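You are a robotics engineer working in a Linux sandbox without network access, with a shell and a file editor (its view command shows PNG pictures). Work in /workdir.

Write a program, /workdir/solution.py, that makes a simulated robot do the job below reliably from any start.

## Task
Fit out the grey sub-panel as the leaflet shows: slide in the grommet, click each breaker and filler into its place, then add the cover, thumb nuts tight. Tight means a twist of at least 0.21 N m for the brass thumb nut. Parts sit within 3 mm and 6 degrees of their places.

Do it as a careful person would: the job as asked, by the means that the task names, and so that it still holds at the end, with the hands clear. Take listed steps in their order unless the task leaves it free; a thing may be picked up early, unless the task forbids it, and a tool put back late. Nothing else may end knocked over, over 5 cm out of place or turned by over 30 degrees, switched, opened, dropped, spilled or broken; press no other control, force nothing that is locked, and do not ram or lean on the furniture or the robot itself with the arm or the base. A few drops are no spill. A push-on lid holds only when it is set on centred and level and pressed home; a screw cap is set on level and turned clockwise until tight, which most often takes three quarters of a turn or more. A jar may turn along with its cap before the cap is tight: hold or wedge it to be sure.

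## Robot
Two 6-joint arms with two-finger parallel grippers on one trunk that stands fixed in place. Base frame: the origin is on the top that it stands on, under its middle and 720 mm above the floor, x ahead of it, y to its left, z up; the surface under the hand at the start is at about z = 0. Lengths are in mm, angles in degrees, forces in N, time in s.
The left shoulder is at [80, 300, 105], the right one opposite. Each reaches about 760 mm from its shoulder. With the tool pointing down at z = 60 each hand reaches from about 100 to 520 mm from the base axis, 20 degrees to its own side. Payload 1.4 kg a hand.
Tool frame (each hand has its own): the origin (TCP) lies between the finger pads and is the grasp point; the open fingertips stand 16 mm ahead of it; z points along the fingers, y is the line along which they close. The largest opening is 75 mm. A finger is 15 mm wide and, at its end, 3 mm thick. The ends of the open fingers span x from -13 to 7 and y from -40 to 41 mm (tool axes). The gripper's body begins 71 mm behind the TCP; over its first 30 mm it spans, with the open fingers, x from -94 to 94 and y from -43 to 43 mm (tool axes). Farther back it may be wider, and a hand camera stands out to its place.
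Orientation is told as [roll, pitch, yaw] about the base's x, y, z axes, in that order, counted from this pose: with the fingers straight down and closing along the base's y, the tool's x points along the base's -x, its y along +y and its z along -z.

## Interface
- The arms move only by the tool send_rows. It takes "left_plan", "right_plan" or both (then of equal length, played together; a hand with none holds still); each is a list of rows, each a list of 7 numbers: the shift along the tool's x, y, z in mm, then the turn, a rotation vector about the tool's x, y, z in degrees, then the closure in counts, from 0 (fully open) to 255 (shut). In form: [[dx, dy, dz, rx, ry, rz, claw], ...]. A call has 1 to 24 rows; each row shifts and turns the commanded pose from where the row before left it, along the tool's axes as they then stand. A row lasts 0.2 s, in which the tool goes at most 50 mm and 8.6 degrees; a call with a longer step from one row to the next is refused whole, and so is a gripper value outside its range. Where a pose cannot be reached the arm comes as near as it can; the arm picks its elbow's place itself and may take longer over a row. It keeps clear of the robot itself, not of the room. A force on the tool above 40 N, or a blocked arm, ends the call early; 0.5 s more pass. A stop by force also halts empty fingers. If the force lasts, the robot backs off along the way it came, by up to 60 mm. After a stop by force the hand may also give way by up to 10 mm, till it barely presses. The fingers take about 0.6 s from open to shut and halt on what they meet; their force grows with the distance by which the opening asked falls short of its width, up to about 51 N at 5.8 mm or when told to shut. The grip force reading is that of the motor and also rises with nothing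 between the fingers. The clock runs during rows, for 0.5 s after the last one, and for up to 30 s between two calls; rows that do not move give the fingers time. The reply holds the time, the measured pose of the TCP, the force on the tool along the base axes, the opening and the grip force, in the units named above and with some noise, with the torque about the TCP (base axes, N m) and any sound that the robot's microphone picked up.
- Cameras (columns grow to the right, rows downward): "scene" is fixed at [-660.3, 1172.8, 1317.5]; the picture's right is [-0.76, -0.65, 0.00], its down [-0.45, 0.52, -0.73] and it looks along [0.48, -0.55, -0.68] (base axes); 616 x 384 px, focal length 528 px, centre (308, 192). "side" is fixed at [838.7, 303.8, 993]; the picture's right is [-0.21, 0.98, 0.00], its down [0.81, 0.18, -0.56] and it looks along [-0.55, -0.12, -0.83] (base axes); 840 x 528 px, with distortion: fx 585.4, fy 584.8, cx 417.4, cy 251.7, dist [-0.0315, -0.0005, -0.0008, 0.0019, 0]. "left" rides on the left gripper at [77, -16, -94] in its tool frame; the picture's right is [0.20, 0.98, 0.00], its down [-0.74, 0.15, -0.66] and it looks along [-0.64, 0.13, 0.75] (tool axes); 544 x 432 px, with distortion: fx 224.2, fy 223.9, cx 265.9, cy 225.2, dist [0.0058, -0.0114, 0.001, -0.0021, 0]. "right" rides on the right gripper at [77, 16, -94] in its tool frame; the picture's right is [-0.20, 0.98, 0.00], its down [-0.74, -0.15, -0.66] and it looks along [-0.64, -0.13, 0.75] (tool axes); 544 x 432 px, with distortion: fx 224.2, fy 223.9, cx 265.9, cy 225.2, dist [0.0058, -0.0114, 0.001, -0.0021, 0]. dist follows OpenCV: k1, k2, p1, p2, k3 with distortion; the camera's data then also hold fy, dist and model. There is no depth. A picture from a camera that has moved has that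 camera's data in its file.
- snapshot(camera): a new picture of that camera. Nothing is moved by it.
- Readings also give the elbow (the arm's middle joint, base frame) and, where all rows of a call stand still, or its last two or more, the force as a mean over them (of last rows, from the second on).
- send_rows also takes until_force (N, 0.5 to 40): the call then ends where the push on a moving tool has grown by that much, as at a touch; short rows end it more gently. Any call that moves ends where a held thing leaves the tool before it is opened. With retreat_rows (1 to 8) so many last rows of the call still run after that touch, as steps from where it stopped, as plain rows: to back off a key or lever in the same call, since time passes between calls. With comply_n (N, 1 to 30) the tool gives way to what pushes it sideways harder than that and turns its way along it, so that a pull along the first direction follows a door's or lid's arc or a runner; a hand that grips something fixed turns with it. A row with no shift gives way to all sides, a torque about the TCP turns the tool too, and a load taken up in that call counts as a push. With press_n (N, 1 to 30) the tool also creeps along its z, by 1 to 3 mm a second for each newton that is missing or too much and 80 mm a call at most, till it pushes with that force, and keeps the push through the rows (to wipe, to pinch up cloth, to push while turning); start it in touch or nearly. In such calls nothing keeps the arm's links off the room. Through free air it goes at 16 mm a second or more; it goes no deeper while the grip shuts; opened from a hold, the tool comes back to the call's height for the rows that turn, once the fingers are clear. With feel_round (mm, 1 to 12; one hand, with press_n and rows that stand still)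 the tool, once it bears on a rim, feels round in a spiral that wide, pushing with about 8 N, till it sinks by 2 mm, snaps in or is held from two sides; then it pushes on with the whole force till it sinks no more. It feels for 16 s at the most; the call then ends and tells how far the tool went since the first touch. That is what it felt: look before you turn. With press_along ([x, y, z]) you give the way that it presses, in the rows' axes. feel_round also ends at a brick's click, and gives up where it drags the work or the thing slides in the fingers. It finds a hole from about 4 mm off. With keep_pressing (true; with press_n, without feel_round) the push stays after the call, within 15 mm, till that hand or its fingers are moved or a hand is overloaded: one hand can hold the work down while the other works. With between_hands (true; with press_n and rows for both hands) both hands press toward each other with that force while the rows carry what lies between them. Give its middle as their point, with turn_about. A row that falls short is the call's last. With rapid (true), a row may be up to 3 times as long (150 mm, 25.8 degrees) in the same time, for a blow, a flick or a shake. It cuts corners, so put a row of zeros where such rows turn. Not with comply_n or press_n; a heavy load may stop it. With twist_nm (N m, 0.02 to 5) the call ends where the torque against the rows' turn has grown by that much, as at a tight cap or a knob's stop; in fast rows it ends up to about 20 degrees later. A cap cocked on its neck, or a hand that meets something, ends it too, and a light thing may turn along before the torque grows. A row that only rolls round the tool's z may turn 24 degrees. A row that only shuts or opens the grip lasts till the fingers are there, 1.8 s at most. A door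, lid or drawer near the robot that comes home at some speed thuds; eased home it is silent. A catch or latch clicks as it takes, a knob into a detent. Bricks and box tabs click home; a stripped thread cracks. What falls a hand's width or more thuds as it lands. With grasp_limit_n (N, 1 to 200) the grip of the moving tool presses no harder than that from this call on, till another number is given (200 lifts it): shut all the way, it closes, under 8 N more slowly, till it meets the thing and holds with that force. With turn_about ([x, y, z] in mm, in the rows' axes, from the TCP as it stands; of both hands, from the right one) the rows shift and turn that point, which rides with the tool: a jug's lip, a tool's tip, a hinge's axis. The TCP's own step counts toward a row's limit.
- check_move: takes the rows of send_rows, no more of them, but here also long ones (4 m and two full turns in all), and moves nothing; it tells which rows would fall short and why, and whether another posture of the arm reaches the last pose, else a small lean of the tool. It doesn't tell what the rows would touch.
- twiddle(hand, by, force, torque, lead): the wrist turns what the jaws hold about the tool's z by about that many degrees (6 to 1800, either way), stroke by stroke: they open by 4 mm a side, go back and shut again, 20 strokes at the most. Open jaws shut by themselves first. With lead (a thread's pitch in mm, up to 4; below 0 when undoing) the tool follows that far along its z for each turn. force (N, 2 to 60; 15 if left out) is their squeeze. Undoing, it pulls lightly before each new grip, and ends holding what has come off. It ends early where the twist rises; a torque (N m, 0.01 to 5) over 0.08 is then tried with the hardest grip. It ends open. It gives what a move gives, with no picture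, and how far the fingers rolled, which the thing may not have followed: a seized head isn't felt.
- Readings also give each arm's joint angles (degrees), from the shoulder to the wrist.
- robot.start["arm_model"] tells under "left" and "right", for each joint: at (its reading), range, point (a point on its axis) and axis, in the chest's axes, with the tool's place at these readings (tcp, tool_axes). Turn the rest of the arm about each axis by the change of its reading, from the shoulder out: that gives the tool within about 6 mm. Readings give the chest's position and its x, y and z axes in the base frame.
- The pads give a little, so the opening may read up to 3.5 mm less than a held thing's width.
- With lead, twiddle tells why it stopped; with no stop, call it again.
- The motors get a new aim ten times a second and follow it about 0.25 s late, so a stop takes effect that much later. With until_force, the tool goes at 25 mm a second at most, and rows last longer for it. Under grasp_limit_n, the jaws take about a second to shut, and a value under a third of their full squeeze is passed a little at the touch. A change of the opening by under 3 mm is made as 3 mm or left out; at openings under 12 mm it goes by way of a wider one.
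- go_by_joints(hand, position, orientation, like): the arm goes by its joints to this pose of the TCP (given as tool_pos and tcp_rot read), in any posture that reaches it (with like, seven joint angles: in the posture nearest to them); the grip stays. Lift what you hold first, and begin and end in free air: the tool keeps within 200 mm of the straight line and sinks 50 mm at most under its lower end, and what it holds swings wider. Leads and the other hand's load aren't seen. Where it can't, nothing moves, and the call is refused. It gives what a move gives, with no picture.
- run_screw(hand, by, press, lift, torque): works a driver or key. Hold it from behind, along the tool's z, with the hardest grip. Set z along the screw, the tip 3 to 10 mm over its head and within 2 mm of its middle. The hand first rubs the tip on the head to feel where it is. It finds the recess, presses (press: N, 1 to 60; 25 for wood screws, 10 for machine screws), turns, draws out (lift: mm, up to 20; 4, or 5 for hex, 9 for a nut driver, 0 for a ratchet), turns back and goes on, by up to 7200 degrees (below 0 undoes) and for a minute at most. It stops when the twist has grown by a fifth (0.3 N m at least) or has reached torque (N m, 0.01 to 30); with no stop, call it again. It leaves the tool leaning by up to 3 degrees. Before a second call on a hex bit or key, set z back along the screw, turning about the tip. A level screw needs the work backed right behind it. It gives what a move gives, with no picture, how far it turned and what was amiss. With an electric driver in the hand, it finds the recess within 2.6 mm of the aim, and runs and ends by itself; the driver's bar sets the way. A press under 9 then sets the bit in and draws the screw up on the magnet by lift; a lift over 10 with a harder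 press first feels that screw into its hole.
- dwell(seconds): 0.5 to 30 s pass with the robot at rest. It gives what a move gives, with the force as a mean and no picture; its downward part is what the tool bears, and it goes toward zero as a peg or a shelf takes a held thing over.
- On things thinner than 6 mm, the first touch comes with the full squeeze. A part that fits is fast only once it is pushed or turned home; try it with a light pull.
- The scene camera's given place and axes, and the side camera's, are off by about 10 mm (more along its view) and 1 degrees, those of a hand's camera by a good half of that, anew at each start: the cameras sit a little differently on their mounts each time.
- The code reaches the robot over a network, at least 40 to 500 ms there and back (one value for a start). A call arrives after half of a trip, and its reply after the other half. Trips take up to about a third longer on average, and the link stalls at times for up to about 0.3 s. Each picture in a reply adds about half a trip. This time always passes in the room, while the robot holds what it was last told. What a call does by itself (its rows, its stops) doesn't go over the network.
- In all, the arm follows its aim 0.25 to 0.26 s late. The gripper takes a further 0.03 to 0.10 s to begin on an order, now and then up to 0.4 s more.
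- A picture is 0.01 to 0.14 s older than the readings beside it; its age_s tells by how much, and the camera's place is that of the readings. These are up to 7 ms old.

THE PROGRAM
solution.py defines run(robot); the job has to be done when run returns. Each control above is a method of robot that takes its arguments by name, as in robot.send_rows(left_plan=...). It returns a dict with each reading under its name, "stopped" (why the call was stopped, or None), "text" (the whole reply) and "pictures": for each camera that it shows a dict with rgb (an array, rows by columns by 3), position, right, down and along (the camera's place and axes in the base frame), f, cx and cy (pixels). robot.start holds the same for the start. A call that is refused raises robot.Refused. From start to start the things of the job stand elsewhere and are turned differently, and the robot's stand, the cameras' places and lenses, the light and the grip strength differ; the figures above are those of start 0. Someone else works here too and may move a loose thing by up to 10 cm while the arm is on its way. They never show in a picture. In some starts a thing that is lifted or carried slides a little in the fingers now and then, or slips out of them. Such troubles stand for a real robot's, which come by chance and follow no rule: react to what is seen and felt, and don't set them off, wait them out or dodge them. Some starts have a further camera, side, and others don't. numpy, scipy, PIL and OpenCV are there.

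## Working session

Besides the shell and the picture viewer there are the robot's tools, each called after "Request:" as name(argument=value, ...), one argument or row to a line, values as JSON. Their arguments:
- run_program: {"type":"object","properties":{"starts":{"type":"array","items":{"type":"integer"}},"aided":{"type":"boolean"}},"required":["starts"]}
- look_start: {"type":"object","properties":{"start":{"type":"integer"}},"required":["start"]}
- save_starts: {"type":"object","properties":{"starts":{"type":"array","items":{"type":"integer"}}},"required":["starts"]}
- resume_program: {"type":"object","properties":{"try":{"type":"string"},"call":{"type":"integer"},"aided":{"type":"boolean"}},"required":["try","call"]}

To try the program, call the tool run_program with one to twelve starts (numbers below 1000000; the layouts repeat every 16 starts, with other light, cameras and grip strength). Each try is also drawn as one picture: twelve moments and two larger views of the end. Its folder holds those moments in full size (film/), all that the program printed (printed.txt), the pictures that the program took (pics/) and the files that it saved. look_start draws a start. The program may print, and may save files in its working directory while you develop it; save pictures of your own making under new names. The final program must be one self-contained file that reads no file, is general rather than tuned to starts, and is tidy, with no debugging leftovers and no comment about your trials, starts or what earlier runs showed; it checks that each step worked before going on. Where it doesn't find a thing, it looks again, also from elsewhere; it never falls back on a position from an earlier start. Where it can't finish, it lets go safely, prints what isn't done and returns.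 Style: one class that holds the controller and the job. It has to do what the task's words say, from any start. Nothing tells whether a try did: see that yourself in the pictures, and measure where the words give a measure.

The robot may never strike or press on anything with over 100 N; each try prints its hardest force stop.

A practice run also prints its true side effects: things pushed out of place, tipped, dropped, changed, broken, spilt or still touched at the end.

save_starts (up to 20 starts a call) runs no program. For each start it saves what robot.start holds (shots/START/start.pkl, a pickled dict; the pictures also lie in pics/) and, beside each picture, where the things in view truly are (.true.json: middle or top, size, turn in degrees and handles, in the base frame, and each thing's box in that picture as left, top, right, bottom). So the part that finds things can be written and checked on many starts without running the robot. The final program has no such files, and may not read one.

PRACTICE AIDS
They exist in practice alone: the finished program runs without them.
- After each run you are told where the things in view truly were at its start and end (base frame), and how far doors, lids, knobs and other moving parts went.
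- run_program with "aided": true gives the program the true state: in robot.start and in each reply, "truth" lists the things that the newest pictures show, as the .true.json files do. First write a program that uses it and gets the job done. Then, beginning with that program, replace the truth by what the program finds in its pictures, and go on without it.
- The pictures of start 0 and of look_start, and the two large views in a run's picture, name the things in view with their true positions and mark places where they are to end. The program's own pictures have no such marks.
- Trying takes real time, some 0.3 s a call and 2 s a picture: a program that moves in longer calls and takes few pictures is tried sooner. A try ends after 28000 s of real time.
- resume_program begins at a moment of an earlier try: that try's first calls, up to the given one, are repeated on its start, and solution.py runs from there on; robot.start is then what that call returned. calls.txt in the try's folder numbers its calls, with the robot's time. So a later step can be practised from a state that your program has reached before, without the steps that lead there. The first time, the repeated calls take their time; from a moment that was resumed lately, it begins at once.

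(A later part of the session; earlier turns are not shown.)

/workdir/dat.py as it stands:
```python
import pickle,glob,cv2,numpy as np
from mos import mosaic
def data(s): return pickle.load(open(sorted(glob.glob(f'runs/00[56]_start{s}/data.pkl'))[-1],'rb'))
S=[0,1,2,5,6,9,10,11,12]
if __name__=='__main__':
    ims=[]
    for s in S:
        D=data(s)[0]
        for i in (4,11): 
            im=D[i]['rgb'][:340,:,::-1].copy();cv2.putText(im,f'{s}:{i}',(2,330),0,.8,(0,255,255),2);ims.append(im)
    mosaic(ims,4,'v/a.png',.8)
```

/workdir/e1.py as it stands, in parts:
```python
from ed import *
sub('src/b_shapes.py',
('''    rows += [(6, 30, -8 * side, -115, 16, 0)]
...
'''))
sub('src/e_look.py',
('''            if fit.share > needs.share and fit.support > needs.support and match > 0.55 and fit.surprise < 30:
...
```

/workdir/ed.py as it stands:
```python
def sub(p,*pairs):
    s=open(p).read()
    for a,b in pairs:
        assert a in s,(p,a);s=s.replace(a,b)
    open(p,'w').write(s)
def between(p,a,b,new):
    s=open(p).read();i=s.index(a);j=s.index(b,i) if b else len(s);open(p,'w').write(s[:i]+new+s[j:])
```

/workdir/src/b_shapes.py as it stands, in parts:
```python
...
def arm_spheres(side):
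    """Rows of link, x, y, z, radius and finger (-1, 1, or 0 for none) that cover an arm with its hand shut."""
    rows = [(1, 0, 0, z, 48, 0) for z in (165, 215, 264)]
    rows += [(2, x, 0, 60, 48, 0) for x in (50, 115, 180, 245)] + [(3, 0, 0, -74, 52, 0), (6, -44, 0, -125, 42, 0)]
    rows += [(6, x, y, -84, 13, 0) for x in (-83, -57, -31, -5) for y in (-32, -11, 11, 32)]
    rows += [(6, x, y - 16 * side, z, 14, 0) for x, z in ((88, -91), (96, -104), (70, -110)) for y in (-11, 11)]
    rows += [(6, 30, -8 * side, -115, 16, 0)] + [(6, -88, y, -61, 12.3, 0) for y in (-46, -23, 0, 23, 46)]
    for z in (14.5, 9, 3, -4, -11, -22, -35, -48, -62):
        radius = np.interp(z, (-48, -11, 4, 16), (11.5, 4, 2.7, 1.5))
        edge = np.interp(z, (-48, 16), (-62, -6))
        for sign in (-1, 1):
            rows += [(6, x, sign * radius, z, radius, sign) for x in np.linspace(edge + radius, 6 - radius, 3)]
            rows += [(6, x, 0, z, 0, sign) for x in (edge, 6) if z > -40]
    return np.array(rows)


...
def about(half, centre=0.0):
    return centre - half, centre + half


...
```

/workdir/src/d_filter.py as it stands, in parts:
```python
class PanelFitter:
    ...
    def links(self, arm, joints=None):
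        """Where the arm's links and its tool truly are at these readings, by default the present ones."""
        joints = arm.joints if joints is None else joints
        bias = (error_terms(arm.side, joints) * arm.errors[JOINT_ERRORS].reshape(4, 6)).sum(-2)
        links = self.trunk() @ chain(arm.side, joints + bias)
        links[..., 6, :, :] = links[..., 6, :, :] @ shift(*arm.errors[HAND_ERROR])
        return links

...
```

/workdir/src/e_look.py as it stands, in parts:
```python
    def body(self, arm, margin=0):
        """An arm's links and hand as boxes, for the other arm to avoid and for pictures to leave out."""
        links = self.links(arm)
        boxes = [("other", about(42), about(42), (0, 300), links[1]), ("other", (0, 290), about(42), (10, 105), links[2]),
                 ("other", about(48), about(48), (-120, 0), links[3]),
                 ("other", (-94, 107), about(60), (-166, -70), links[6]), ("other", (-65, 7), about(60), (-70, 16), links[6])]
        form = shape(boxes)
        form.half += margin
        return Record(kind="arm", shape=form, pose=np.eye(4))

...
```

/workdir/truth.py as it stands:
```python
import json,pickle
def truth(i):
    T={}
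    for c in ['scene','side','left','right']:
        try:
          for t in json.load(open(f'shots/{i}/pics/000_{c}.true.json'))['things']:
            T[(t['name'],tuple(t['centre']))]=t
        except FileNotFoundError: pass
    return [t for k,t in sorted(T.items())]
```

```bash
cd /workdir && cat > e60.py <<'EOF'
from ed import *
sub('src/b_shapes.py',("""    rows += [(2, x, 0, 60, 48, 0) for x in (50, 115, 180, 245)] + [(3, 0, 0, -74, 52, 0), (6, -44, 0, -125, 42, 0)]
""","""    rows += [(2, x, 0, 60, 48, 0) for x in (50, 115, 180, 245)] + [(3, x, 0, -74, 51, 0) for x in (0, 64)]
    rows += [(6, -44, 0, -125, 42, 0)]
"""))
sub('src/e_look.py',('("other", about(48), about(48), (-120, 0), links[3])','("other", (-48, 96), about(48), (-120, 0), links[3])'))
EOF
python3 e60.py && grep -n "(3, x, 0, -74" src/b_shapes.py && grep -n "(-48, 96)" src/e_look.py && cat src/e_look.py src/c_stray.py
```

```text
26:    rows += [(2, x, 0, 60, 48, 0) for x in (50, 115, 180, 245)] + [(3, x, 0, -74, 51, 0) for x in (0, 64)]
6:                 ("other", (-48, 96), about(48), (-120, 0), links[3]),

    def body(self, arm, margin=0):
        """An arm's links and hand as boxes, for the other arm to avoid and for pictures to leave out."""
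        links = self.links(arm)
        boxes = [("other", about(42), about(42), (0, 300), links[1]), ("other", (0, 290), about(42), (10, 105), links[2]),
                 ("other", (-48, 96), about(48), (-120, 0), links[3]),
                 ("other", (-94, 107), about(60), (-166, -70), links[6]), ("other", (-65, 7), about(60), (-70, 16), links[6])]
        form = shape(boxes)
        form.half += margin
        return Record(kind="arm", shape=form, pose=np.eye(4))

    def surroundings(self):
        """The walls, and what lies beyond this work place."""
        middle = self.panel.pose[Y, 3] if self.panel else -280
        wall, end = middle + WALL_BESIDE_PANEL, middle - WALL_BESIDE_PANEL - 30
        boxes = [("other", (720, 900), about(2000), (0, 900)), ("other", (-200, 900), (wall, wall + 200), (0, 900)),
                 ("other", (-2000, -70), about(2000), (-1, 0)), ("other", about(2000), (end - 2000, end), (-1, 0))]
        return [FIXTURES] + [Record(shape=shape([box]), pose=np.eye(4)) for box in boxes]

    def scenery(self, view, skip=None):
        """All that may show in a picture."""
        return [thing for thing in self.things + [view.arm.load] if thing and thing is not skip] + view.others

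    def neighbours(self, view, thing, pose):
        """What may show in front of a thing or behind it."""
        eye = view.camera[:3, 3]
        line = carry(pose, thing.shape.middle[None])[0] - eye
        others = [FIXTURES]
        for other in self.scenery(view, thing):
            offset = carry(other.pose, other.shape.middle[None])[0] - eye
            aside = norm(np.cross(offset, line)) / norm(line)
            if aside < other.shape.radius + 1.5 * thing.shape.radius * max(1, norm(offset) / norm(line)):
                others.append(other)
        return others

    def fit(self, view, thing, start, expected, spread, reach=7):
        """Fit a thing's edges to a picture."""
        fit, others = Record(pose=start), self.neighbours(view, thing, start)
        for reaches in ((reach, 0.6 * reach + 1, 3), (3, 2, 2)):
            edges = seen_edges(view, thing, fit.pose, others)
            if len(edges) < 12:
                return None
            fit = align(view, edges, fit.pose, expected, spread, reaches)
        away = twist_between(expected, fit.pose)
        fit.surprise = away @ np.linalg.solve(spread, away)
        return fit

    def colours_of(self, view, thing, pose):
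        """The share of the thing that has the right colours at this pose, and the clouds that its cap shows."""
        patch = chart(view, pixels_over(view, carry(pose, thing.shape.corners), 700), self.neighbours(view, thing, pose))
        depth, material, _ = cast(view.camera[:3, 3], patch.rays, gather([Record(shape=thing.shape, pose=pose)]))
        shows = depth < patch.depth
        cap = shows & (material == NUMBER.get(thing.kind))
        match = (patch.likeness[shows, material[shows]].sum() + 1) / (shows.sum() + 2)
        return match, patch.clouds[cap].sum(0) / (cap.sum() + 30)

    def spread_of(self, view, thing):
        slopes = self.sensitivity(view.arm, thing, thing.pose)
        return slopes @ self.covariance @ slopes.T + np.diag(np.repeat(np.maximum(standards(thing).floor, (1, 0.4)) / 2, 3) ** 2)

    def track(self, view, thing):
        """Measure a known thing anew. True: it is there. False: it should show but doesn't. None: can't tell."""
        middle = carry(thing.pose, thing.shape.middle[None])
        distance = norm(middle[0] - view.camera[:3, 3])
        showing = sample(view.clear, pixels_of(view, carry(thing.pose, thing.shape.footprint))).mean()
        needs = standards(thing)
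        if thing.stray or showing < needs.showing or distance > SIGHT + thing.shape.radius:
            return None
        spread = self.spread_of(view, thing)
        doubt = np.sqrt(np.trace(spread[:3, :3])) + np.radians(np.sqrt(np.trace(spread[3:, 3:]))) * thing.shape.radius / 2
        doubt *= view.lens["f"] / distance
        for rough in (False, True) if doubt < 5 or not thing.sightings else (True, True):
            start = thing.pose
            if rough:
                edges = seen_edges(view, thing, start, [])
                if len(edges) < 20:
                    return None
                start = rough_align(view, edges, start, 4 * spread, (5, 3.5, 2.5, 2), self.random)
            fit = self.fit(view, thing, start, thing.pose, spread)
            if not fit or len(fit.edges) < (100 if thing is self.panel else 30):
                return None
            match, cap = self.colours_of(view, thing, fit.pose)
            coloured = match > (0.35 if thing.sightings > 1 and fit.share > 0.62 else 0.55)
            if fit.share > needs.share and fit.support > needs.support and coloured and fit.surprise < 30:
                self.absorb(view, thing, fit, needs.floor)
                self.count_sighting(view, thing, fit, cap)
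                return True
        return False

    @staticmethod
    def count_sighting(view, thing, fit, cap):
        """A sighting counts if it is from a new place and fixes the thing both ways.

        All of them decide a cap's colour. Glare whitens any cap, so a little colour is enough."""
        thing.misses = 0
        if fit.hold > (1 if thing.shape.radius < 100 else 3) and norm(view.camera[:3, 3] - thing.seen_from) > 40:
            thing.sightings, thing.seen_from = thing.sightings + 1, view.camera[:3, 3]
        thing.votes += cap
        if thing.kind in POLES:
            votes = {colour: thing.votes @ (CLOUD_NAMES == colour) for colour in POLES} | {"white": 0.05 * thing.votes.sum()}
            votes[thing.kind] += 0.02
            thing.kind = max((colour for colour in POLES if POLES[colour] == POLES[thing.kind]), key=votes.get)
            thing.shape = SHAPES[thing.kind]

    def missing(self):
        """The kinds of which fewer are known for sure than there have to be."""
        known = [thing.kind for thing in self.things if thing.sightings > 1 and not thing.misses]
        known += [arm.load.kind for arm in self.arms if arm.load] + INVENTORY[:self.done]
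        return [kind for kind in TUMBLES if known.count(kind) < INVENTORY.count(kind)]

    def guesses(self, view, seed, scenery):
        """What could rest where a pixel looks, and how much of the picture each guess explains."""
        for kind, tumbles in TUMBLES.items():
            form = SHAPES[kind]
            spot = on_level(view, seed[None], min(form.middle[Z], 25))[0]
            reach = min(1.6 * form.radius + 10, form.radius + 50) * view.lens["f"] / norm(spot - view.camera[:3, 3])
            window = np.clip([seed - reach, seed + reach], 0, view.clear.shape[::-1])
            patch = chart(view, np.transpose(grid(*np.linspace(*window, 22).T)), scenery)
            telling = patch.likeness[:, NUMBER.get(kind, form.material[0])] - patch.explained
            if (telling > 0.5).sum() > (2 if form.radius < 100 else 25):
                for tumble, usual in tumbles:
                    pose, gain = best_rest(view, patch, form, resting(kind, tumble), spot[:2], self.random)
                    rays = rays_of(view, seed + 3.0 * np.array([(0, 0), (0, 1), (0, -1), (1, 0), (-1, 0)]))
                    if np.isfinite(cast(view.camera[:3, 3], rays, gather([Record(shape=form, pose=pose)]))[0]).any():
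                        yield Record(gain=gain * np.ptp(window, axis=0).prod(), usual=usual, kind=kind, shape=form, pose=pose)

    def shortlist(self, view, guesses):
        """The two best guesses, by their colours, their edges and how usual they are."""
        most = max([guess.gain for guess in guesses], default=0)
        guesses = [guess for guess in guesses if guess.gain > 0.8 * most]
        for guess in guesses:
            fit = len(guesses) > 1 and self.fit(view, guess, guess.pose, guess.pose, np.diag(np.square([4, 4, 1, 1, 1, 7])))
            guess.merit = guess.gain / most + (fit.share if fit else 0) + 0.15 * guess.usual
        return sorted(guesses, key=lambda guess: -guess.merit)[:2]

    def discover(self, view):
        """Enter what the picture shows and the map lacks, from the thickest unexplained patch on."""
        height, width = view.clear.shape
        pixels = np.transpose(grid(np.arange(0, width, 4.0), np.arange(0, height, 4.0)))
        untried, changed = np.ones((height // 4, width // 4), np.uint8), True
        for _ in range(12):
            if changed:
                scenery = [thing for thing in self.scenery(view) if not getattr(thing, "misses", 0)] + self.surroundings()
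                whole = chart(view, pixels, scenery)
                distance = norm(on_level(view, whole.pixels, 15) - view.camera[:3, 3])
                cells = tuple((whole.pixels // 4).astype(int).T[::-1])
                odd = np.zeros_like(untried)
                odd[cells] = (whole.explained < 0.35) & (distance < SIGHT + 40)
            thickness = (cv2.distanceTransform(odd, cv2.DIST_L2, 3) * untried)[cells] - 0.5
            thickness *= np.where(thickness > 1, 4 * distance / view.lens["f"], 0)
            if thickness.max() < 5 or not self.missing():
                return
            seed = whole.pixels[thickness.argmax()]
            radius = (1.5 * thickness.max() + 12) * view.lens["f"] / distance[thickness.argmax()] / 4
            cv2.circle(untried, tuple(map(int, seed // 4)), int(radius), 0, -1)
            guesses = self.shortlist(view, list(self.guesses(view, seed, scenery)))
            changed = any(self.admit(view, guess.kind, guess.pose) for guess in guesses)

    def admit(self, view, kind, pose):
        """Try a guess; if it holds, it takes the place of what it contradicts."""
        if kind not in self.missing():
            return False
        doubted = [thing for thing in self.things if thing.misses]
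        self.things = [thing for thing in self.things if not thing.misses]
        slack = 3 + SHAPES[kind].radius / 20
        thing = self.add(view.arm, kind, pose, (slack, slack, 7 if SHAPES[kind].radius < 100 else 3))
        found = self.track(view, thing) and thing.sightings > 0
        self.things += doubted
        for other in [other for other in self.things if found and other is not thing]:
            if room_around(carry(thing.pose, thing.shape.footprint), 0, [other]).min() < -5:
                if other is not self.panel and (other.misses or other.sightings < 2):
                    self.forget(other)
                else:
                    found = False
        if found:
            alike = [other for other in self.things if other.kind == kind]
            if len(alike) > INVENTORY[self.done:].count(kind):
                self.forget(max(alike, key=lambda other: (other.misses, -other.sightings)))
        else:
            self.forget(thing)
        return found

    def bar_guesses(self, view):
        """Poses of the panel, from patches that could be its copper bus bar."""
        redness = np.minimum(view.colour[..., 1], view.colour[..., 1] - 2 * view.colour[..., 2])
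        warm = (redness > 0.045) & (view.colour[..., 0] > 0.3) & (view.clear > 0)
        _, labels, stats, _ = cv2.connectedComponentsWithStats(cv2.erode(warm.astype(np.uint8), np.ones((3, 3))))
        for label in np.flatnonzero((stats[:, 4] > 120) & (stats[:, 4] < 9000)):
            spots = on_level(view, np.argwhere(labels == label)[:, ::-1], 16)[:, :2]
            centre, sides, angle = cv2.minAreaRect(spots.astype(np.float32))
            if 8 < min(sides) < 26 and 60 < max(sides) < 210:
                yaw = (angle + 90 * (sides[0] > sides[1]) + 90) % 180 - 90
                for slide in {0, *np.round(np.array([-1, 1]) * max(0, 78 - max(sides) / 2) / 15) * 15}:
                    yield shift(*centre) @ turn(Z, yaw) @ shift(y=slide)

    def seek_panel(self, view):
        """Find the panel without trusting the arm's readings."""
        for guess in self.bar_guesses(view):
            panel = self.panel or self.add(view.arm, "panel", guess, (60, 60, 20))
            ray = (guess[:3, 3] - view.camera[:3, 3]) / norm(guess[:3, 3] - view.camera[:3, 3])
            loose = np.diag(np.square([3.0, 3, 3, 4, 4, 3]))
            loose[:3, :3] += 20**2 * np.outer(ray, ray) + 10**2 * np.outer(guess[:3, Y], guess[:3, Y])
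            edges = seen_edges(view, panel, guess, [])
            if len(edges) > 300:
                start = rough_align(view, edges, guess, loose, (7, 5, 3.5, 2.5, 2), self.random)
                fit = self.fit(view, panel, start, panel.pose, self.spread_of(view, panel))
                if fit and fit.share > 0.53 and fit.agrees.sum() > 230 and fit.surprise < 30:
                    self.absorb(view, panel, fit, standards(panel).floor)
                    self.panel = panel
                    return True
            if not self.panel:
                self.forget(panel)
        return False


# A thing that has fallen may lie anyhow, on anything. It is sought in many pictures at once.
SIDES = Rotation.random(400, random_state=0).as_matrix()[:, Z]
BEARINGS = 8


def skin(form):
    """Points on a shape's faces and edges, from its middle, and what share of them each stands for as seen from each side."""
    faces = []
    for frame, half, material in zip(form.frames, form.half, form.material):
        for axis, sign in itertools.product((X, Y, Z), (-1, 1)):
            counts = np.where(np.arange(3) == axis, 1, np.ceil(9 * half / form.radius))
            spots = np.transpose(grid(*((2 * np.arange(count) + 1) / count - 1 for count in counts))) + sign * np.eye(3)[axis]
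            outward = sign * frame[:3, axis] * 4 * half.prod() / half[axis] / len(spots)
            faces += [(*point, *outward, material) for point in carry(frame, spots * half)]
    faces, edges = np.array(faces), form.edges[::len(form.edges) // 150 * 2 + 1]
    points = np.r_[faces[:, :3], edges[:, :3]]
    shows = np.array([cast(points + 500 * side, np.tile(-side, (len(points), 1)), form)[0] > 499.5 for side in SIDES])
    areas = (SIDES @ faces[:, 3:6].T).clip(0) * shows[:, :len(faces)]
    lengths = norm(np.cross(SIDES[:, None], edges[:, 3:])) * shows[:, len(faces):]
    outside = areas.any(0)
    return Record(faces=np.float32(faces[outside, :3] - form.middle), materials=faces[outside, 6].astype(int),
                  edges=np.float32(edges - np.pad(form.middle, (0, 3))),
                  areas=areas[:, outside] / areas.sum(1).mean(), lengths=lengths / lengths.sum(1).mean())


def bearing_of(normals):
    return np.round(np.arctan2(normals[..., Y], normals[..., X]) / np.pi * BEARINGS).astype(int) % BEARINGS


def fresh_edges(view, things, plain):
    """For each bearing, where the plain part of the picture has an edge that no thing accounts for; blurred and sharp."""
    colour = cv2.GaussianBlur(view.colour, (0, 0), 0.8)
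    slopes = np.array(np.gradient(colour, axis=(1, 0))) / (colour[..., :1] + 0.15)
    angles = np.arange(BEARINGS) * np.pi / BEARINGS
    across = norm(np.tensordot(np.c_[np.cos(angles), np.sin(angles)].astype(np.float32), slopes, 1))
    edges = np.tanh((across - 2 * np.roll(across, BEARINGS // 2, 0)).clip(0) / 0.03) * plain
    for thing in things:
        _, pixels, normals = edge_pixels(view, seen_edges(view, thing, thing.pose, things), thing.pose)
        for pixel, normal, bearing in zip(pixels, normals, bearing_of(normals)):
            ends = (pixel + np.outer((-3, 3), normal[::-1] * (1, -1))).round().astype(int).tolist()
            for near in (-1, 0, 1):
                cv2.line(edges[(bearing + near) % BEARINGS], *map(tuple, ends), 0, 4)
    return [np.array([cv2.GaussianBlur(layer, (0, 0), blur) - cv2.GaussianBlur(layer, (0, 0), 4 * blur + 4) for layer in edges])
            * (1 + blur / 2) for blur in (3, 1)]


def find_clues(views, things, background):
    """For each view, maps of what speaks for a further thing: fresh edges, and for each material how much better its
    colours suit a pixel than those that the scenery there is seen to have. The leaflet's print tells nothing."""
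    height, width = views[0].clear.shape
    pixels = np.transpose(grid(np.arange(1, width, 3.0), np.arange(1, height, 3.0)))
    patches = [chart(view, pixels, things + view.others + background) for view in views]
    usual = np.repeat(CLOUD_MATERIALS.T[:, None] * 10, 2, 1)
    for patch in patches:
        np.add.at(usual, (patch.material, np.int8(patch.level > 0.5)), patch.clouds)
    usual /= usual.sum(-1, keepdims=True)
    for view, patch in zip(views, patches):
        plain = ~np.isin(patch.material, (NUMBER["other"], NUMBER["paper"]))
        depth = np.minimum(patch.depth, view.camera[Z, 3] / np.maximum(-patch.rays[:, Z], 0.01))
        expected = (patch.clouds * usual[patch.material, np.int8(patch.level > 0.5)]).sum(1, keepdims=True)
        gain = np.log((patch.likeness / CLOUD_MATERIALS.sum(0) + 0.02) / (expected + 0.02)) * plain[:, None]
        maps = np.zeros((height // 3 + 1, width // 3 + 1, 2 + len(MATERIALS)), np.float32)
        maps[tuple((patch.pixels // 3).astype(int).T[::-1])] = np.c_[depth, plain, gain]
        plain = cv2.erode(np.kron(maps[..., 1], np.ones((3, 3), np.float32))[:height, :width], np.ones((5, 5)))
        yield Record(view=view, depth=maps[..., 0], gain=maps[..., 2:], edges=fresh_edges(view, things, plain))


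def spot_in(clue, local):
    """The rows and columns at which points, told in the camera's frame, would show, and whether nothing hides them."""
    height, width = clue.view.clear.shape
    pixels = project(clue.view.lens, local) + 0.5
    column, row = pixels[..., X].clip(0, width - 1).astype(int), pixels[..., Y].clip(0, height - 1).astype(int)
    return row, column, (local[..., Z] > 40) & (local[..., Z] < clue.depth[row // 3, column // 3] + 3)


def weigh(clues, surface, poses, sharp):
    """For each pose, summed over the views: the gain in colour, the share of the edges met, and the share that shows."""
    totals = np.zeros((3, len(poses)))
    for clue in clues:
        local = np.float32(inverse(clue.view.camera) @ poses)
        side = (np.einsum("nij,ni->nj", local[:, :3, :3], local[:, :3, 3]) @ SIDES.T).argmin(1)
        row, column, shows = spot_in(clue, carry(local, surface.faces))
        areas = shows * surface.areas[side]
        colour = clue.gain[row // 3, column // 3, surface.materials]
        points, along = carry(local, surface.edges[:, :3]), surface.edges[:, 3:] @ np.swapaxes(local[:, :3, :3], 1, 2)
        along = along[..., :2] * points[..., Z:] - points[..., :2] * along[..., Z:]
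        row, column, shows = spot_in(clue, points)
        met = clue.edges[sharp][bearing_of(along[..., ::-1] * (-1, 1)), row, column]
        totals += (colour * areas).sum(1), (met * shows * surface.lengths[side]).sum(1), areas.sum(1)
    return totals


def stray_trials(clues, surface, material, near, reach, random):
    """Random poses near a point, each with a bit of the material where the views agree on its colour."""
    cells = np.transpose(grid(*(near[:2, None] + np.arange(-reach, reach, 6.0)), np.arange(5, 110, 6.0)))
    votes = np.zeros(len(cells))
    for clue in clues:
        row, column, shows = spot_in(clue, carry(inverse(clue.view.camera), cells))
        votes += clue.gain[row // 3, column // 3, material] * shows
    odds = votes.clip(1e-3) ** 3
    poses = shift(*random.choice(cells, 16000, p=odds / odds.sum()).T)
    poses[:, :3, :3] = Rotation.random(len(poses), random_state=random).as_matrix()
    return poses @ shift(*-random.choice(surface.faces[surface.materials == material], len(poses)).T)


def stray_pose(clues, kind, near, reach, things, random):
    """The pose in which a thing, lying among the others near a point, best explains the clues; and their weights there."""
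    form, surface = SHAPES[kind], skin(SHAPES[kind])
    scale = np.repeat((form.radius**0.5 / 6, 15 / form.radius**0.5), 3)
    trials = stray_trials(clues, surface, NUMBER.get(kind, form.material[0]), near, reach, random)[:, None]
    for keep, step in ((200, 5), (100, 4), (60, 3), (40, 3), (30, 2), (20, 2), (12, 1.5), (8, 1), (4, 1), (2, 0.7), (1, 0.4), (1, 0)):
        parts = np.array_split(trials.reshape(-1, 4, 4), 1 + trials.size // 8000)
        scores = np.concatenate([(1, 2, 0) @ weigh(clues, surface, part, step < 1.5) for part in parts]).reshape(len(trials), -1)
        best = np.argsort(-scores.max(1))[:4 * keep]
        poses, scores = trials[best, scores[best].argmax(1)], scores[best].max(1)
        points = carry(poses @ shift(*-form.middle), form.hull)
        gap = np.minimum(room_around(points, 0, things), points[..., Z]).min(1)
        best = np.argsort((np.abs(gap) - 3 - 2 * step).clip(0) - scores)[:keep]
        twists = random.normal(size=(min(2400 // keep, 200), 6)) * scale * step
        trials = np.array([nudge(pose, np.r_[[np.zeros(6)], twists]) for pose in poses[best]])
    colour, edges, showing = weigh(clues, surface, trials[0, :1], True)[:, 0]
    return Record(pose=trials[0, 0] @ shift(*-form.middle), colour=colour, edges=edges, showing=showing, gap=gap[best[0]])
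```

```bash
cd /workdir && cat devbase.py; grep "ERR\|TAKE\|SHOVE\|STRAY\|DROP\|leant on" runs/029_start5/log.txt | cut -c1-200 | head -60
```

```text
# ---- development only
import pickle,time,os,base64,zlib,traceback
np.set_printoptions(precision=2,suppress=True,linewidth=200)
LOG=open('log.txt','w')
for d in('ck','lk','ov'): os.makedirs(d,exist_ok=True)
def log(*a): print(*a,file=LOG,flush=True)
class Spy:
    def __init__(s,r,n=0): s.r=r;s.n=n;s.start=r.start;s.last=None;s.truth=None;s.Refused=r.Refused;s.t=0
    def __getattr__(s,name):
        f=getattr(s.r,name)
        def g(**k):
            s.n+=1;rep=f(**k);s.last=rep;s.t=rep.get('time_s',s.t)
            if name=='check_move': log('  #%d check'%s.n,rep['text'][:150])
            elif name!='snapshot':
                h='left' if 'left_plan' in k or k.get('hand')=='left' else 'right';o={a:b for a,b in k.items() if 'plan' not in a and a!='press_along'}
                extra=[l for l in rep['text'].split('\n') if not l.startswith(('left_','right_','time_s','chest','truth','stops so','left joints','right joints'))]
                log('  #%d %s %s %s t%.0f F%s M%s w%.1f'%(s.n,h[0],len(k.get(h+'_plan',[])),o or '',rep['time_s'],rep[h+'_contact_force'],rep[h+'_moment'],rep[h+'_grip_width']),' '.join(extra)[:300])
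            return rep
        return g
import warnings;warnings.filterwarnings('ignore','Gimbal')
def pose6(T): return np.r_[T[:3,3],Rotation.from_matrix(T[:3,:3]).as_euler('xyz',degrees=True)].round()
MAXERR=[12]
SKIP=('robot','view','troubles')
class Dev(PanelFitter):
    view=None
    def blob(s): return pickle.dumps({k:v for k,v in s.__dict__.items() if k not in SKIP})
    def checkpoint(s,name):
        open('ck/%d.pkl'%s.robot.n,'wb').write(s.blob());log('CK',s.robot.n,name,'t%.0f cpu %.0f'%(s.robot.t,time.process_time()))
    def fit(s,view,thing,*a,**k):
        f=super().fit(view,thing,*a,**k)
        if f and hasattr(thing,'number'): view.dots[thing.number]=(edge_pixels(view,f.edges,f.pose)[1],f.agrees)
        view.last=f;return f
    def track(s,view,thing):
        p=thing.pose;view.last=None;r=super().track(view,thing);f=view.last
        if r is not None and f: view.notes.append('%s%d:%.2f/%.1f%s'%(thing.kind[:3],thing.number,f.share,norm((f.pose-p)[:3,3]),'' if r else '!'))
        return r
    def flush(s):
        view,s.view=s.view,None
        if not view: return
        im=cv2.resize((255*np.clip(view.rgb[:340,:,::-1],0,1)**.8).astype(np.uint8),None,fx=1.5,fy=1.5,interpolation=cv2.INTER_CUBIC)
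        for u,ok in view.dots.values():
            for p,w in zip(u,ok): cv2.circle(im,tuple((((p+.5)*1.5-.5)*16).astype(int).tolist()),12,(0,255,0) if w else (0,0,255),-1,cv2.LINE_AA,4)
        cv2.putText(im,str(view.n),(2,im.shape[0]-6),0,.8,(0,255,255),2);cv2.imwrite('ov/%d.jpg'%view.n,im)
        log('  #%d look %s'%(view.n,view.arm.name[0]),' '.join(view.notes))
    def send(s,*a,**k): s.flush();return super().send(*a,**k)
    def glance(s,arm):
        s.flush();pre=s.blob();v=s.view=super().glance(arm);v.n=s.robot.n;v.last=None;v.truth=s.robot.last.get('truth');v.dots={};v.notes=[]
        open('lk/%d.pkl'%v.n,'wb').write(zlib.compress(pickle.dumps((pre,arm.name,v.lens,s.robot.last.get('truth'))),1));return v
    def measure_load(s,view):
        g=view.arm.load.grip;t=view.arm.load;f=PanelFitter.fit(s,view,t,t.pose,t.pose,np.eye(6)*1e-4,3);r=super().measure_load(view);w=twist_between(g,t.grip)
        view.notes.append('LOAD %s %.2f>%.2f %s'%(r,f.share if f else 0,view.last.share if view.last else 0,w[[0,2,4]].round(1)));return r
    def take(s,m):
        s.flush();log('TAKE %s%d %s tilt %d w %d at %s -> %s last %s cost %.0f'%(m.thing.kind,m.thing.number,m.arm.name,m.hold.tilt,m.hold.width,pose6(m.thing.pose),pose6(m.pose),m.last,m.cost));return super().take(m)
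    def shove(s,m):
        s.flush();log('SHOVE %s%d %s at %s -> %s room %.1f'%(m.thing.kind,m.thing.number,m.arm.name,pose6(m.thing.pose),pose6(m.pose),m.room));return super().shove(m)
    def glide(s,arm,tool,*a,**k):
        r=super().glide(arm,tool,*a,**k);log('     miss',twist_between(tool,s.tool(arm)).round(1));return r
    def advance(s,place):
        s.flush();s.checkpoint('advance %d %s missing %s'%(s.done,place.kind,s.missing()))
        try: return super().advance(place)
        except Exception as e:
            s.flush();log('ERR',e,'' if type(e) is RuntimeError else traceback.format_exc());print(s.robot.n,e,end='; ');s.robot.errors=s.robot.__dict__.get('errors',0)+1
            if s.robot.errors>MAXERR[0]: raise KeyError('too many')
            raise
    def tidy_hand(s,arm):
        s.flush();s.checkpoint('tidy')
        try: return super().tidy_hand(arm)
        except Exception as e: s.flush();log('ERR',e,'' if type(e) is RuntimeError else traceback.format_exc());print(s.robot.n,'tidy:',e,end='; ');raise
    def screw_down(s,arm,place):
        r=super().screw_down(arm,place);log('SCREWED',r);return r
    def check_place(s,arm,thing,pose):
        try: return super().check_place(arm,thing,pose)
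        finally:
            f=s.view.last;s.view.notes.append('PLACED %s %s'%(thing.kind,f and ('%.2f'%f.share,twist_between(pose,f.pose).round(1))))
    def seek_stray(s,kind,near,views):
        s.flush();tr=[(t['centre'],t['tilt']) for v in views[::-1] for t in (v.truth or []) if kind in t['name'] and norm(np.array(t['centre'][:2])-near[:2])<300]
        log('STRAY?',kind,near.round(),[v.n for v in views],'truth',sorted({(tuple(c),t) for c,t in tr})[:4]);super().seek_stray(kind,near,views);log('  entered',any(t.stray for t in s.things))
_stray_pose=stray_pose
def stray_pose(clues,kind,*a):
    r=_stray_pose(clues,kind,*a);log('  STRAY=',carry(r.pose,SHAPES[kind].middle[None])[0].round(),'tilt %.0f'%np.degrees(np.arccos(r.pose[2,2])),'colour %.1f edges %.1f showing %.1f gap %.1f'%(r.colour,r.edges,r.showing,r.gap),pose6(r.pose));return r
def begin(robot,state=None,n=0):
    if state is None: return Dev(Spy(robot))
    J=Dev.__new__(Dev);J.__dict__.update(pickle.loads(zlib.decompress(base64.b64decode(state))));J.robot=Spy(robot,n);J.troubles=(RuntimeError,ValueError,robot.Refused);J.__dict__.setdefault('losses',[]);J.read(robot.start)
    for t in J.things+[a.load for a in J.arms if a.load]: t.__dict__.setdefault('stray',False)
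    for t in J.things+[a.load for a in J.arms if a.load]:
        if len(t.votes)!=len(CLOUD_ROWS): t.votes=1.*(CLOUD_NAMES==t.kind)+(t.kind=='white')*(CLOUD_NAMES=='light')
    return J
def _wrap(name):
    f=getattr(PanelFitter,name)
    def g(s,arm,*a,**k):
        r=f(s,arm,*a,**k)
        if arm.load and arm.load.kind==PLACES[s.done].kind:
            w=twist_between(s.goal(PLACES[s.done],arm.load),arm.load.pose)
            if abs(w[:2]).max()<20: log('     == '+name,w.round(1))
        return r
    setattr(Dev,name,g)
for _n in('settle','press'): _wrap(_n)
TAKE grommet75 left tilt 10 w 14 at [295. 271.   0.   0.   0.   3.] -> [157. -36.   0.   0.   0.  -4.] last False cost 19
TAKE grommet106 right tilt 0 w 14 at [159. -39.   0.   0.   0.  -4.] -> [ 187. -259.   22.    0.    0.    0.] last True cost 9
DROP grommet [ 7. 82. 90.]
ERR the grommet has slipped out of the fingers 
STRAY? grommet [ 300. -176.  133.] [125, 127, 129, 131, 133, 135, 137, 139] truth [((312.0, -211.0, 28.0), 110)]
  STRAY= [ 311. -208.   23.] tilt 80 colour -6.1 edges 5.4 showing 9.4 gap -2.0 [ 328. -209.   20.    9.  -80.  -10.]
  STRAY= [ 311. -209.   23.] tilt 86 colour -4.1 edges 2.8 showing 6.1 gap -2.3 [ 328. -209.   22.  -65.  -80.   65.]
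TAKE grommet107 right tilt 0 w 34 at [ 328. -209.   22.  -65.  -80.   65.] -> [ 323. -485.   10.  -65.  -80.   68.] last False cost 84
TAKE grommet108 right tilt 0 w 44 at [ 325. -482.   10.  -65.  -80.   67.] -> [ 117. -157.    0.    0.    0.   86.] last False cost 31
ERR the grommet is not where it was 
TAKE yellow6 right tilt 120 w 58 at [ 388. -516.   12.   90.    0.    1.] -> [ 420. -666.   12.   90.    0.    1.] last False cost 8
TAKE yellow10 right tilt 180 w 61 at [ 237. -510.   12.   90.   -0.  -39.] -> [ 348. -524.   12.   90.    0.   56.] last False cost 7
TAKE yellow114 right tilt 180 w 61 at [ 349. -525.   12.   90.    0.   57.] -> [ 210. -476.   12.   90.    0.   25.] last False cost 7
TAKE yellow115 right tilt 90 w 58 at [ 209. -477.   12.   90.    0.   24.] -> [ 349. -565.   12.   90.   -0.  113.] last False cost 7
TAKE blue50 right tilt 160 w 61 at [ 178. -431.   12.   90.    0. -160.] -> [  94. -579.   12.   90.    0.  112.] last False cost 8
TAKE yellow116 right tilt 180 w 61 at [ 349. -565.   12.   90.   -0.  113.] -> [ 211. -570.   12.   90.   -0.  152.] last False cost 7
TAKE yellow118 right tilt 180 w 61 at [ 211. -570.   12.   90.   -0.  152.] -> [ 406. -541.   12.   90.    0. -119.] last False cost 7
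TAKE white5 right tilt 90 w 58 at [ 387. -403.   12.   90.    0.   13.] -> [ 295. -541.   12.   90.    0.  -39.] last False cost 7
TAKE white123 right tilt 90 w 58 at [ 294. -540.   12.   90.    0.  -39.] -> [ 151. -447.   12.   90.    0.   -4.] last False cost 7
TAKE yellow119 right tilt 180 w 61 at [ 407. -540.   12.   90.    0. -118.] -> [ 245. -541.   12.   90.    0. -137.] last False cost 7
TAKE yellow129 right tilt 180 w 61 at [ 244. -540.   12.   90.    0. -137.] -> [ 355. -500.   12.   90.    0.   76.] last False cost 7
TAKE yellow130 right tilt 180 w 61 at [ 355. -500.   12.   90.    0.   76.] -> [ 222. -550.   12.   90.    0.  170.] last False cost 7
```

```bash
cd /workdir && grep -n "^CK\|ERR\|TAKE" runs/029_start5/log.txt | cut -c1-170 | head -30; cat dev.py; cat src/d_filter.py
```

```text
89:CK 88 advance 0 grommet missing [] t210 cpu 44
90:TAKE grommet75 left tilt 10 w 14 at [295. 271.   0.   0.   0.   3.] -> [157. -36.   0.   0.   0.  -4.] last False cost 19
117:CK 107 advance 0 grommet missing [] t238 cpu 45
119:TAKE grommet106 right tilt 0 w 14 at [159. -39.   0.   0.   0.  -4.] -> [ 187. -259.   22.    0.    0.    0.] last True cost 9
141:ERR the grommet has slipped out of the fingers 
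142:CK 123 tidy t266 cpu 45
143:CK 123 advance 0 grommet missing ['grommet'] t266 cpu 45
175:TAKE grommet107 right tilt 0 w 34 at [ 328. -209.   22.  -65.  -80.   65.] -> [ 323. -485.   10.  -65.  -80.   68.] last False cost 84
201:CK 168 advance 0 grommet missing [] t350 cpu 73
203:TAKE grommet108 right tilt 0 w 44 at [ 325. -482.   10.  -65.  -80.   67.] -> [ 117. -157.    0.    0.    0.   86.] last False cost 31
206:ERR the grommet is not where it was 
207:CK 171 tidy t356 cpu 75
212:CK 173 advance 0 grommet missing ['grommet'] t361 cpu 75
217:TAKE yellow6 right tilt 120 w 58 at [ 388. -516.   12.   90.    0.    1.] -> [ 420. -666.   12.   90.    0.    1.] last False cost 8
244:CK 195 advance 0 grommet missing ['grommet'] t414 cpu 101
247:TAKE yellow10 right tilt 180 w 61 at [ 237. -510.   12.   90.   -0.  -39.] -> [ 348. -524.   12.   90.    0.   56.] last False cost 7
271:CK 213 advance 0 grommet missing [] t457 cpu 120
272:TAKE yellow114 right tilt 180 w 61 at [ 349. -525.   12.   90.    0.   57.] -> [ 210. -476.   12.   90.    0.   25.] last False cost 7
297:CK 230 advance 0 grommet missing [] t496 cpu 140
298:TAKE yellow115 right tilt 90 w 58 at [ 209. -477.   12.   90.    0.   24.] -> [ 349. -565.   12.   90.   -0.  113.] last False cost 7
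324:CK 247 advance 0 grommet missing [] t539 cpu 160
328:TAKE blue50 right tilt 160 w 61 at [ 178. -431.   12.   90.    0. -160.] -> [  94. -579.   12.   90.    0.  112.] last False cost 8
359:CK 270 advance 0 grommet missing [] t586 cpu 180
360:TAKE yellow116 right tilt 180 w 61 at [ 349. -565.   12.   90.   -0.  113.] -> [ 211. -570.   12.   90.   -0.  152.] last False cost 7
388:CK 288 advance 0 grommet missing [] t624 cpu 196
389:TAKE yellow118 right tilt 180 w 61 at [ 211. -570.   12.   90.   -0.  152.] -> [ 406. -541.   12.   90.    0. -119.] last False cost 7
415:CK 305 advance 0 grommet missing [] t662 cpu 214
416:TAKE white5 right tilt 90 w 58 at [ 387. -403.   12.   90.    0.   13.] -> [ 295. -541.   12.   90.    0.  -39.] last False cost 7
440:CK 321 advance 0 grommet missing ['grommet'] t705 cpu 234
443:TAKE white123 right tilt 90 w 58 at [ 294. -540.   12.   90.    0.  -39.] -> [ 151. -447.   12.   90.    0.   -4.] last False cost 7
import glob,pickle,time,sys
from dat import *
exec(''.join(open(f).read() for f in sorted(glob.glob('src/[a-y]_*.py'))))
np.set_printoptions(precision=2,suppress=True,linewidth=200)
def fake(D):
    st=dict(D[0]['read']);st['pictures']={'left':D[0],'right':D[1]};return Record(start=st)
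def drawfit(view,fits,s=1.0,text='',rows=350):
    im=cv2.resize((255*np.clip(view.rgb[:,:,::-1],0,1)**.8).astype(np.uint8),None,fx=s,fy=s,interpolation=cv2.INTER_CUBIC)
    for u,ok in fits:
        for p,w in zip(u,ok): cv2.circle(im,tuple((((p+.5)*s-.5)*16).astype(int).tolist()),12,(0,255,0) if w else (0,0,255),-1,cv2.LINE_AA,4)
    im=im[:int(rows*s)].copy();cv2.putText(im,text,(2,im.shape[0]-6),0,.6,(0,255,255),2);return im
def dots(view,fit): return edge_pixels(view,fit.edges,fit.pose)[1],fit.agrees
from truth import truth
KIND={'blue':'blue','yellow':'yellow','red':'red','green':'green','white':'white','black':'grommet','grey':'cover','brass':'nut','leaflet':'leaflet'}
def true_things(s):
    out=[]
    for t in truth(s%16):
        k=KIND.get(t['name'].split()[0])
        if not k: continue
        x,y,z=t['centre'];a=t['yaw']
        if k in POLES and t['tilt']>45: T=shift(x,y,POLES[k]*PITCH/2-.4)@turn(Z,a+180*(k=='white'))@turn(Y,90)@turn(Z,90)@shift(z=-SHAPES[k].middle[2])
        elif k=='leaflet': T=shift(x,y)@turn(Z,a+90)@shift(-96.5)
        else: T=shift(x,y)@turn(Z,a+90*(k in('cover','grommet')))
        out.append((k,T))
    return out
def calibrate(s,verbose=False):
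    D=data(s)[0];J=PanelFitter(fake(D));out=[];ab=J.absorb
    def absorb(view,thing,fit,floor):
        if thing and thing.kind=='panel':
            w=twist_between(thing.pose,fit.pose);out.append('%s%.1f/%.1f'%(view.arm.name[0],norm(w[:3]),norm(w[3:])))
        ab(view,thing,fit,floor)
    J.absorb=absorb
    for i,d in enumerate(D):
        J.read(d['read']);arm=J.arms[d['hand']=='left'];v=J.view_of(arm,d)
        ok=arm.panel_looks>=2 and J.track(v,J.panel) or J.seek_panel(v)
        arm.panel_looks+=ok
    J.absorb=ab
    if verbose: print(s,' '.join(out));print('  ',J.panel.pose[:2,3],J.arms[0].errors[:6],J.arms[1].errors[:6],np.sqrt(np.diag(J.covariance))[:6])
    return J,D
import zlib
def looks(run): return sorted(int(f.split('/')[-1][:-4]) for f in glob.glob(f'runs/{run}/lk/*.pkl'))
def state(run,n,kind='ck'):
    J=PanelFitter.__new__(PanelFitter);J.__dict__.update(pickle.load(open(f'runs/{run}/ck/{n}.pkl','rb')));return refresh(J)
def refresh(J):
    if not hasattr(J,"robot"): J.robot=Record()
    J.robot.check_move=lambda **k:{"text":""}
    for t in J.things+[a.load for a in J.arms if a.load]: t.__dict__.setdefault('stray',False)
    J.__dict__.setdefault('losses',[])
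    for t in J.things+[a.load for a in J.arms if a.load]:
        if len(t.votes)!=len(CLOUD_ROWS): t.votes=1.*(CLOUD_NAMES==t.kind)+(t.kind=='white')*(CLOUD_NAMES=='light')
    for a in J.arms: a.spheres=arm_spheres(a.side)
    return J
def prelook(run,n):
    pre,name,pic,tr=pickle.loads(zlib.decompress(open(f'runs/{run}/lk/{n}.pkl','rb').read()));J=PanelFitter.__new__(PanelFitter);J.__dict__.update(pickle.loads(pre))
    J.robot=Record(snapshot=lambda camera:{'pictures':{name:pic}});J.truth=tr;return refresh(J),J.arms[name=='left'],pic
def crop(v,c,text='',z=3,h=100,fits=()):
    im=drawfit(v,fits,z,rows=432);im=cv2.copyMakeBorder(im,h,h,h,h,0);c=(np.array(c)*z).astype(int).clip(0,(544*z,432*z))+h;im=im[c[1]-h:c[1]+h,c[0]-h:c[0]+h].copy()
    for i,t in enumerate(text.split('\n')): cv2.putText(im,t,(2,12+13*i),0,.42,(0,255,255))
    return im


class PanelFitter:
    """The controller and the job."""

    def __init__(self, robot):
        self.robot = robot
        self.troubles = (RuntimeError, ValueError, robot.Refused)
        self.random = np.random.default_rng(0)
        self.things = []
        self.entered = 0
        self.panel = None
        self.working = None
        self.done = 0
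        self.clicked = False
        self.losses = []
        self.covariance = np.diag(np.r_[TRUNK_ERRORS, ARM_ERRORS, ARM_ERRORS] ** 2)
        self.trunk_errors = np.zeros(3)
        self.arms = [Record(name=name, side=side, states=3 + np.arange(len(ARM_ERRORS)) + i * len(ARM_ERRORS),
                            errors=np.zeros(len(ARM_ERRORS)), joints=None, claw=0, load=None, spheres=arm_spheres(side),
                            lens=robot.start["pictures"][name], grey=np.zeros(3), finger_looks=0, panel_looks=0)
                     for i, (name, side) in enumerate((("right", -1), ("left", 1)))]
        self.read(robot.start)
        for arm in self.arms:
            arm.given_mount = inverse(chain(arm.side, arm.joints)[6]) @ camera_pose(arm.lens)

    # What is known of the arms and the things: one Kalman filter.

    def read(self, reply):
        """Take in a reply's readings. Joints that have moved have new play."""
        self.clicked |= "snap" in reply.get("text", "")
        for arm in self.arms:
            roll, pitch, yaw = reply[arm.name + "_tcp_rot"]
            tool = shift(*reply[arm.name + "_tool_pos"]) @ turn(Z, yaw) @ turn(Y, pitch) @ turn(X, roll) @ DOWN
            joints = solve_joints(arm.side, tool)
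            if arm.joints is not None:
                kept, play = np.exp(-norm(joints - arm.joints) / 25 - np.abs(joints - arm.joints) / 10), arm.states[PLAY]
                arm.errors[PLAY] *= kept
                self.covariance[play] *= kept[:, None]
                self.covariance[:, play] *= kept
                self.covariance[play, play] += ARM_ERRORS[PLAY] ** 2 * (1 - kept**2)
            arm.joints, arm.width = joints, reply[arm.name + "_grip_width"]
            arm.force, arm.moment = np.array(reply[arm.name + "_contact_force"]), np.array(reply[arm.name + "_moment"])
            if arm.load:
                arm.load.pose = self.tool(arm) @ arm.load.grip

    def trunk(self):
        height, roll, pitch = self.trunk_errors
        return shift(z=height) @ turn(X, roll) @ turn(Y, pitch)

    def links(self, arm, joints=None):
        """Where the arm's links and its tool truly are at these readings, by default the present ones."""
        joints = arm.joints if joints is None else joints
        bias = (error_terms(arm.side, joints) * arm.errors[JOINT_ERRORS].reshape(4, 6)).sum(-2)
        links = self.trunk() @ chain(arm.side, joints + bias)
        links[..., 6, :, :] = links[..., 6, :, :] @ shift(*arm.errors[HAND_ERROR])
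        return links

    def joints_for(self, arm, tool):
        """The readings at which the tool truly has these poses."""
        true = solve_joints(arm.side, inverse(self.trunk()) @ tool @ shift(*-arm.errors[HAND_ERROR]))
        return true - (error_terms(arm.side, true - arm.errors[:6]) * arm.errors[JOINT_ERRORS].reshape(4, 6)).sum(-2)

    def tool(self, arm):
        return self.links(arm)[6]

    @staticmethod
    def mount(arm):
        return nudge(arm.given_mount, arm.errors[MOUNT_ERROR])

    def add(self, arm, kind, pose, doubt):
        """Enter a thing that rests where the arm has seen or left it; its x, y and yaw join the filter."""
        taken = {thing.states[0] for thing in self.things}
        states = np.arange(3) + next(i for i in itertools.count(self.arms[-1].states[-1] + 1, 3) if i not in taken)
        self.entered += 1
        thing = Record(number=self.entered, kind=kind, shape=SHAPES[kind], pose=pose, states=states, sightings=0, misses=0,
                       seen_from=np.zeros(3), votes=np.zeros(len(CLOUD_ROWS)), failures=[], stray=False)
        self.covariance = np.pad(self.covariance, (0, max(0, states[-1] + 1 - len(self.covariance))))
        self.covariance[states] = self.covariance[:, states] = 0
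        self.covariance[states, states] = np.square(doubt)
        ties = np.eye(len(self.covariance))
        ties[states] = 2 * ties[states] - self.sensitivity(arm, thing, pose)[[0, 1, 5]]
        self.covariance = ties @ self.covariance @ ties.T
        self.things.append(thing)
        return thing

    def forget(self, thing):
        self.things = [other for other in self.things if other is not thing]

    def doubt(self, thing):
        """A thing may have moved: it has to be found anew, beginning where it was."""
        thing.misses, thing.stray = thing.misses + 1, False
        if not any(kind == thing.kind and norm(point - thing.pose[:3, 3]) < 60 for kind, point in self.losses):
            self.losses.append((thing.kind, thing.pose[:3, 3]))

    def sensitivity(self, arm, thing, pose):
        """How the thing's pose, as the arm's camera sees it, changes with each state."""
        links, slopes = self.links(arm), np.zeros((6, len(self.covariance)))
        axes = np.r_[links[range(6), :3, JOINT_AXES], links[6, :3, :3].T, np.eye(3)[:2]]
        pivots = np.r_[links[:6, :3, 3], np.tile((links[6] @ self.mount(arm))[:3, 3], (3, 1)), np.zeros((2, 3))]
        turns = -np.c_[np.radians(np.cross(axes, pose[:3, 3] - pivots)), axes].T
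        shifts = np.r_[-links[6, :3, :3], np.zeros((3, 3))]
        slopes[:, arm.states[MOUNT_ERROR]] = np.c_[shifts, turns[:, 6:9]]
        if thing:
            slopes[:, arm.states[JOINT_ERRORS]] = np.tile(turns[:, :6], 4) * error_terms(arm.side, arm.joints).ravel()
            slopes[:, arm.states[HAND_ERROR]] = shifts
            slopes[Z, 0], slopes[:, 1:3] = -1, turns[:, 9:]
            slopes[[0, 1, 5], thing.states] = 1
        return slopes

    def absorb(self, view, thing, fit, floor):
        """Correct the filter by the fit of a thing, or with none of the fingers; floor is a fit's own error."""
        arm, before = view.arm, view.camera
        softening = np.linalg.inv(np.eye(6) + fit.information @ np.diag(np.repeat(floor, 3) ** 2))
        information, evidence = softening @ fit.information, softening @ fit.evidence
        change = np.zeros(len(self.covariance))
        for _ in range(3):
            moved = view.camera @ inverse(before)
            axes, seen = np.kron(np.eye(2), moved[:3, :3]), moved @ fit.pose
            slopes = axes.T @ self.sensitivity(arm, thing, seen)
            miss = axes.T @ twist_between(thing.pose if thing else self.tool(arm), seen) + slopes @ change
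            reach = self.covariance @ slopes.T
            gain = reach @ np.linalg.inv(np.eye(6) + information @ slopes @ reach)
            step = gain @ (information @ miss + evidence) - change
            change += step
            self.trunk_errors += step[:3]
            for other in self.arms:
                other.errors += step[other.states]
            for other in self.things:
                x, y, yaw = step[other.states]
                other.pose = nudge(other.pose, (x, y, 0, 0, 0, yaw))
            view.camera = self.tool(arm) @ self.mount(arm)
        if arm.load:
            arm.load.pose = self.tool(arm) @ arm.load.grip
        self.covariance -= gain @ information @ reach.T
        self.covariance = (self.covariance + self.covariance.T) / 2

    # Looking.

    def view_of(self, arm, picture):
        """A hand camera's picture, white-balanced on the grey fingers, which also tell how it is mounted."""
        rgb = picture["rgb"].astype(np.float32) / 255
        mask = hand_mask(picture, arm.side, arm.width, self.mount(arm))
        arm.grey += np.median(rgb[cv2.erode(1 - mask, np.ones((31, 31))) > 0], 0) + 0.01
        rgb *= arm.grey.mean() / arm.grey
        view = Record(arm=arm, lens=picture, rgb=rgb, colour=rgb @ OPPONENTS.T, clear=np.ones_like(mask),
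                      camera=self.tool(arm) @ self.mount(arm), others=[self.body(other) for other in self.arms if other is not arm])
        view.brightness = table_brightness(view.colour)
        if arm.finger_looks < 4 and arm.width > OPEN_WIDTH - 1:
            self.fit_fingers(view)
        view.clear = hand_mask(picture, arm.side, arm.width, self.mount(arm))
        return view

    def fit_fingers(self, view):
        arm, rows = view.arm, []
        for corners in finger_outline(arm.side, arm.width):
            for start, end in zip(corners, corners[1:]):
                count = max(2, int(norm(end - start) / 2.5))
                rows += [(*(start + (end - start) * (i + 0.5) / count), *(start - end) / norm(end - start), 0.6, 0.8, 0)
                         for i in range(count)]
        edges, tool = np.array(rows), self.tool(arm)
        slopes = self.sensitivity(arm, None, tool)
        spread = slopes @ self.covariance @ slopes.T
        start = tool if arm.finger_looks else rough_align(view, edges, tool, 2 * spread, (5, 3, 2), self.random)
        fit = align(view, edges, start, tool, spread, (4, 3, 2, 2))
        if fit.share > 0.55:
            self.absorb(view, None, fit, (0.3, 0.1))
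            arm.finger_looks += 1
        return fit
```

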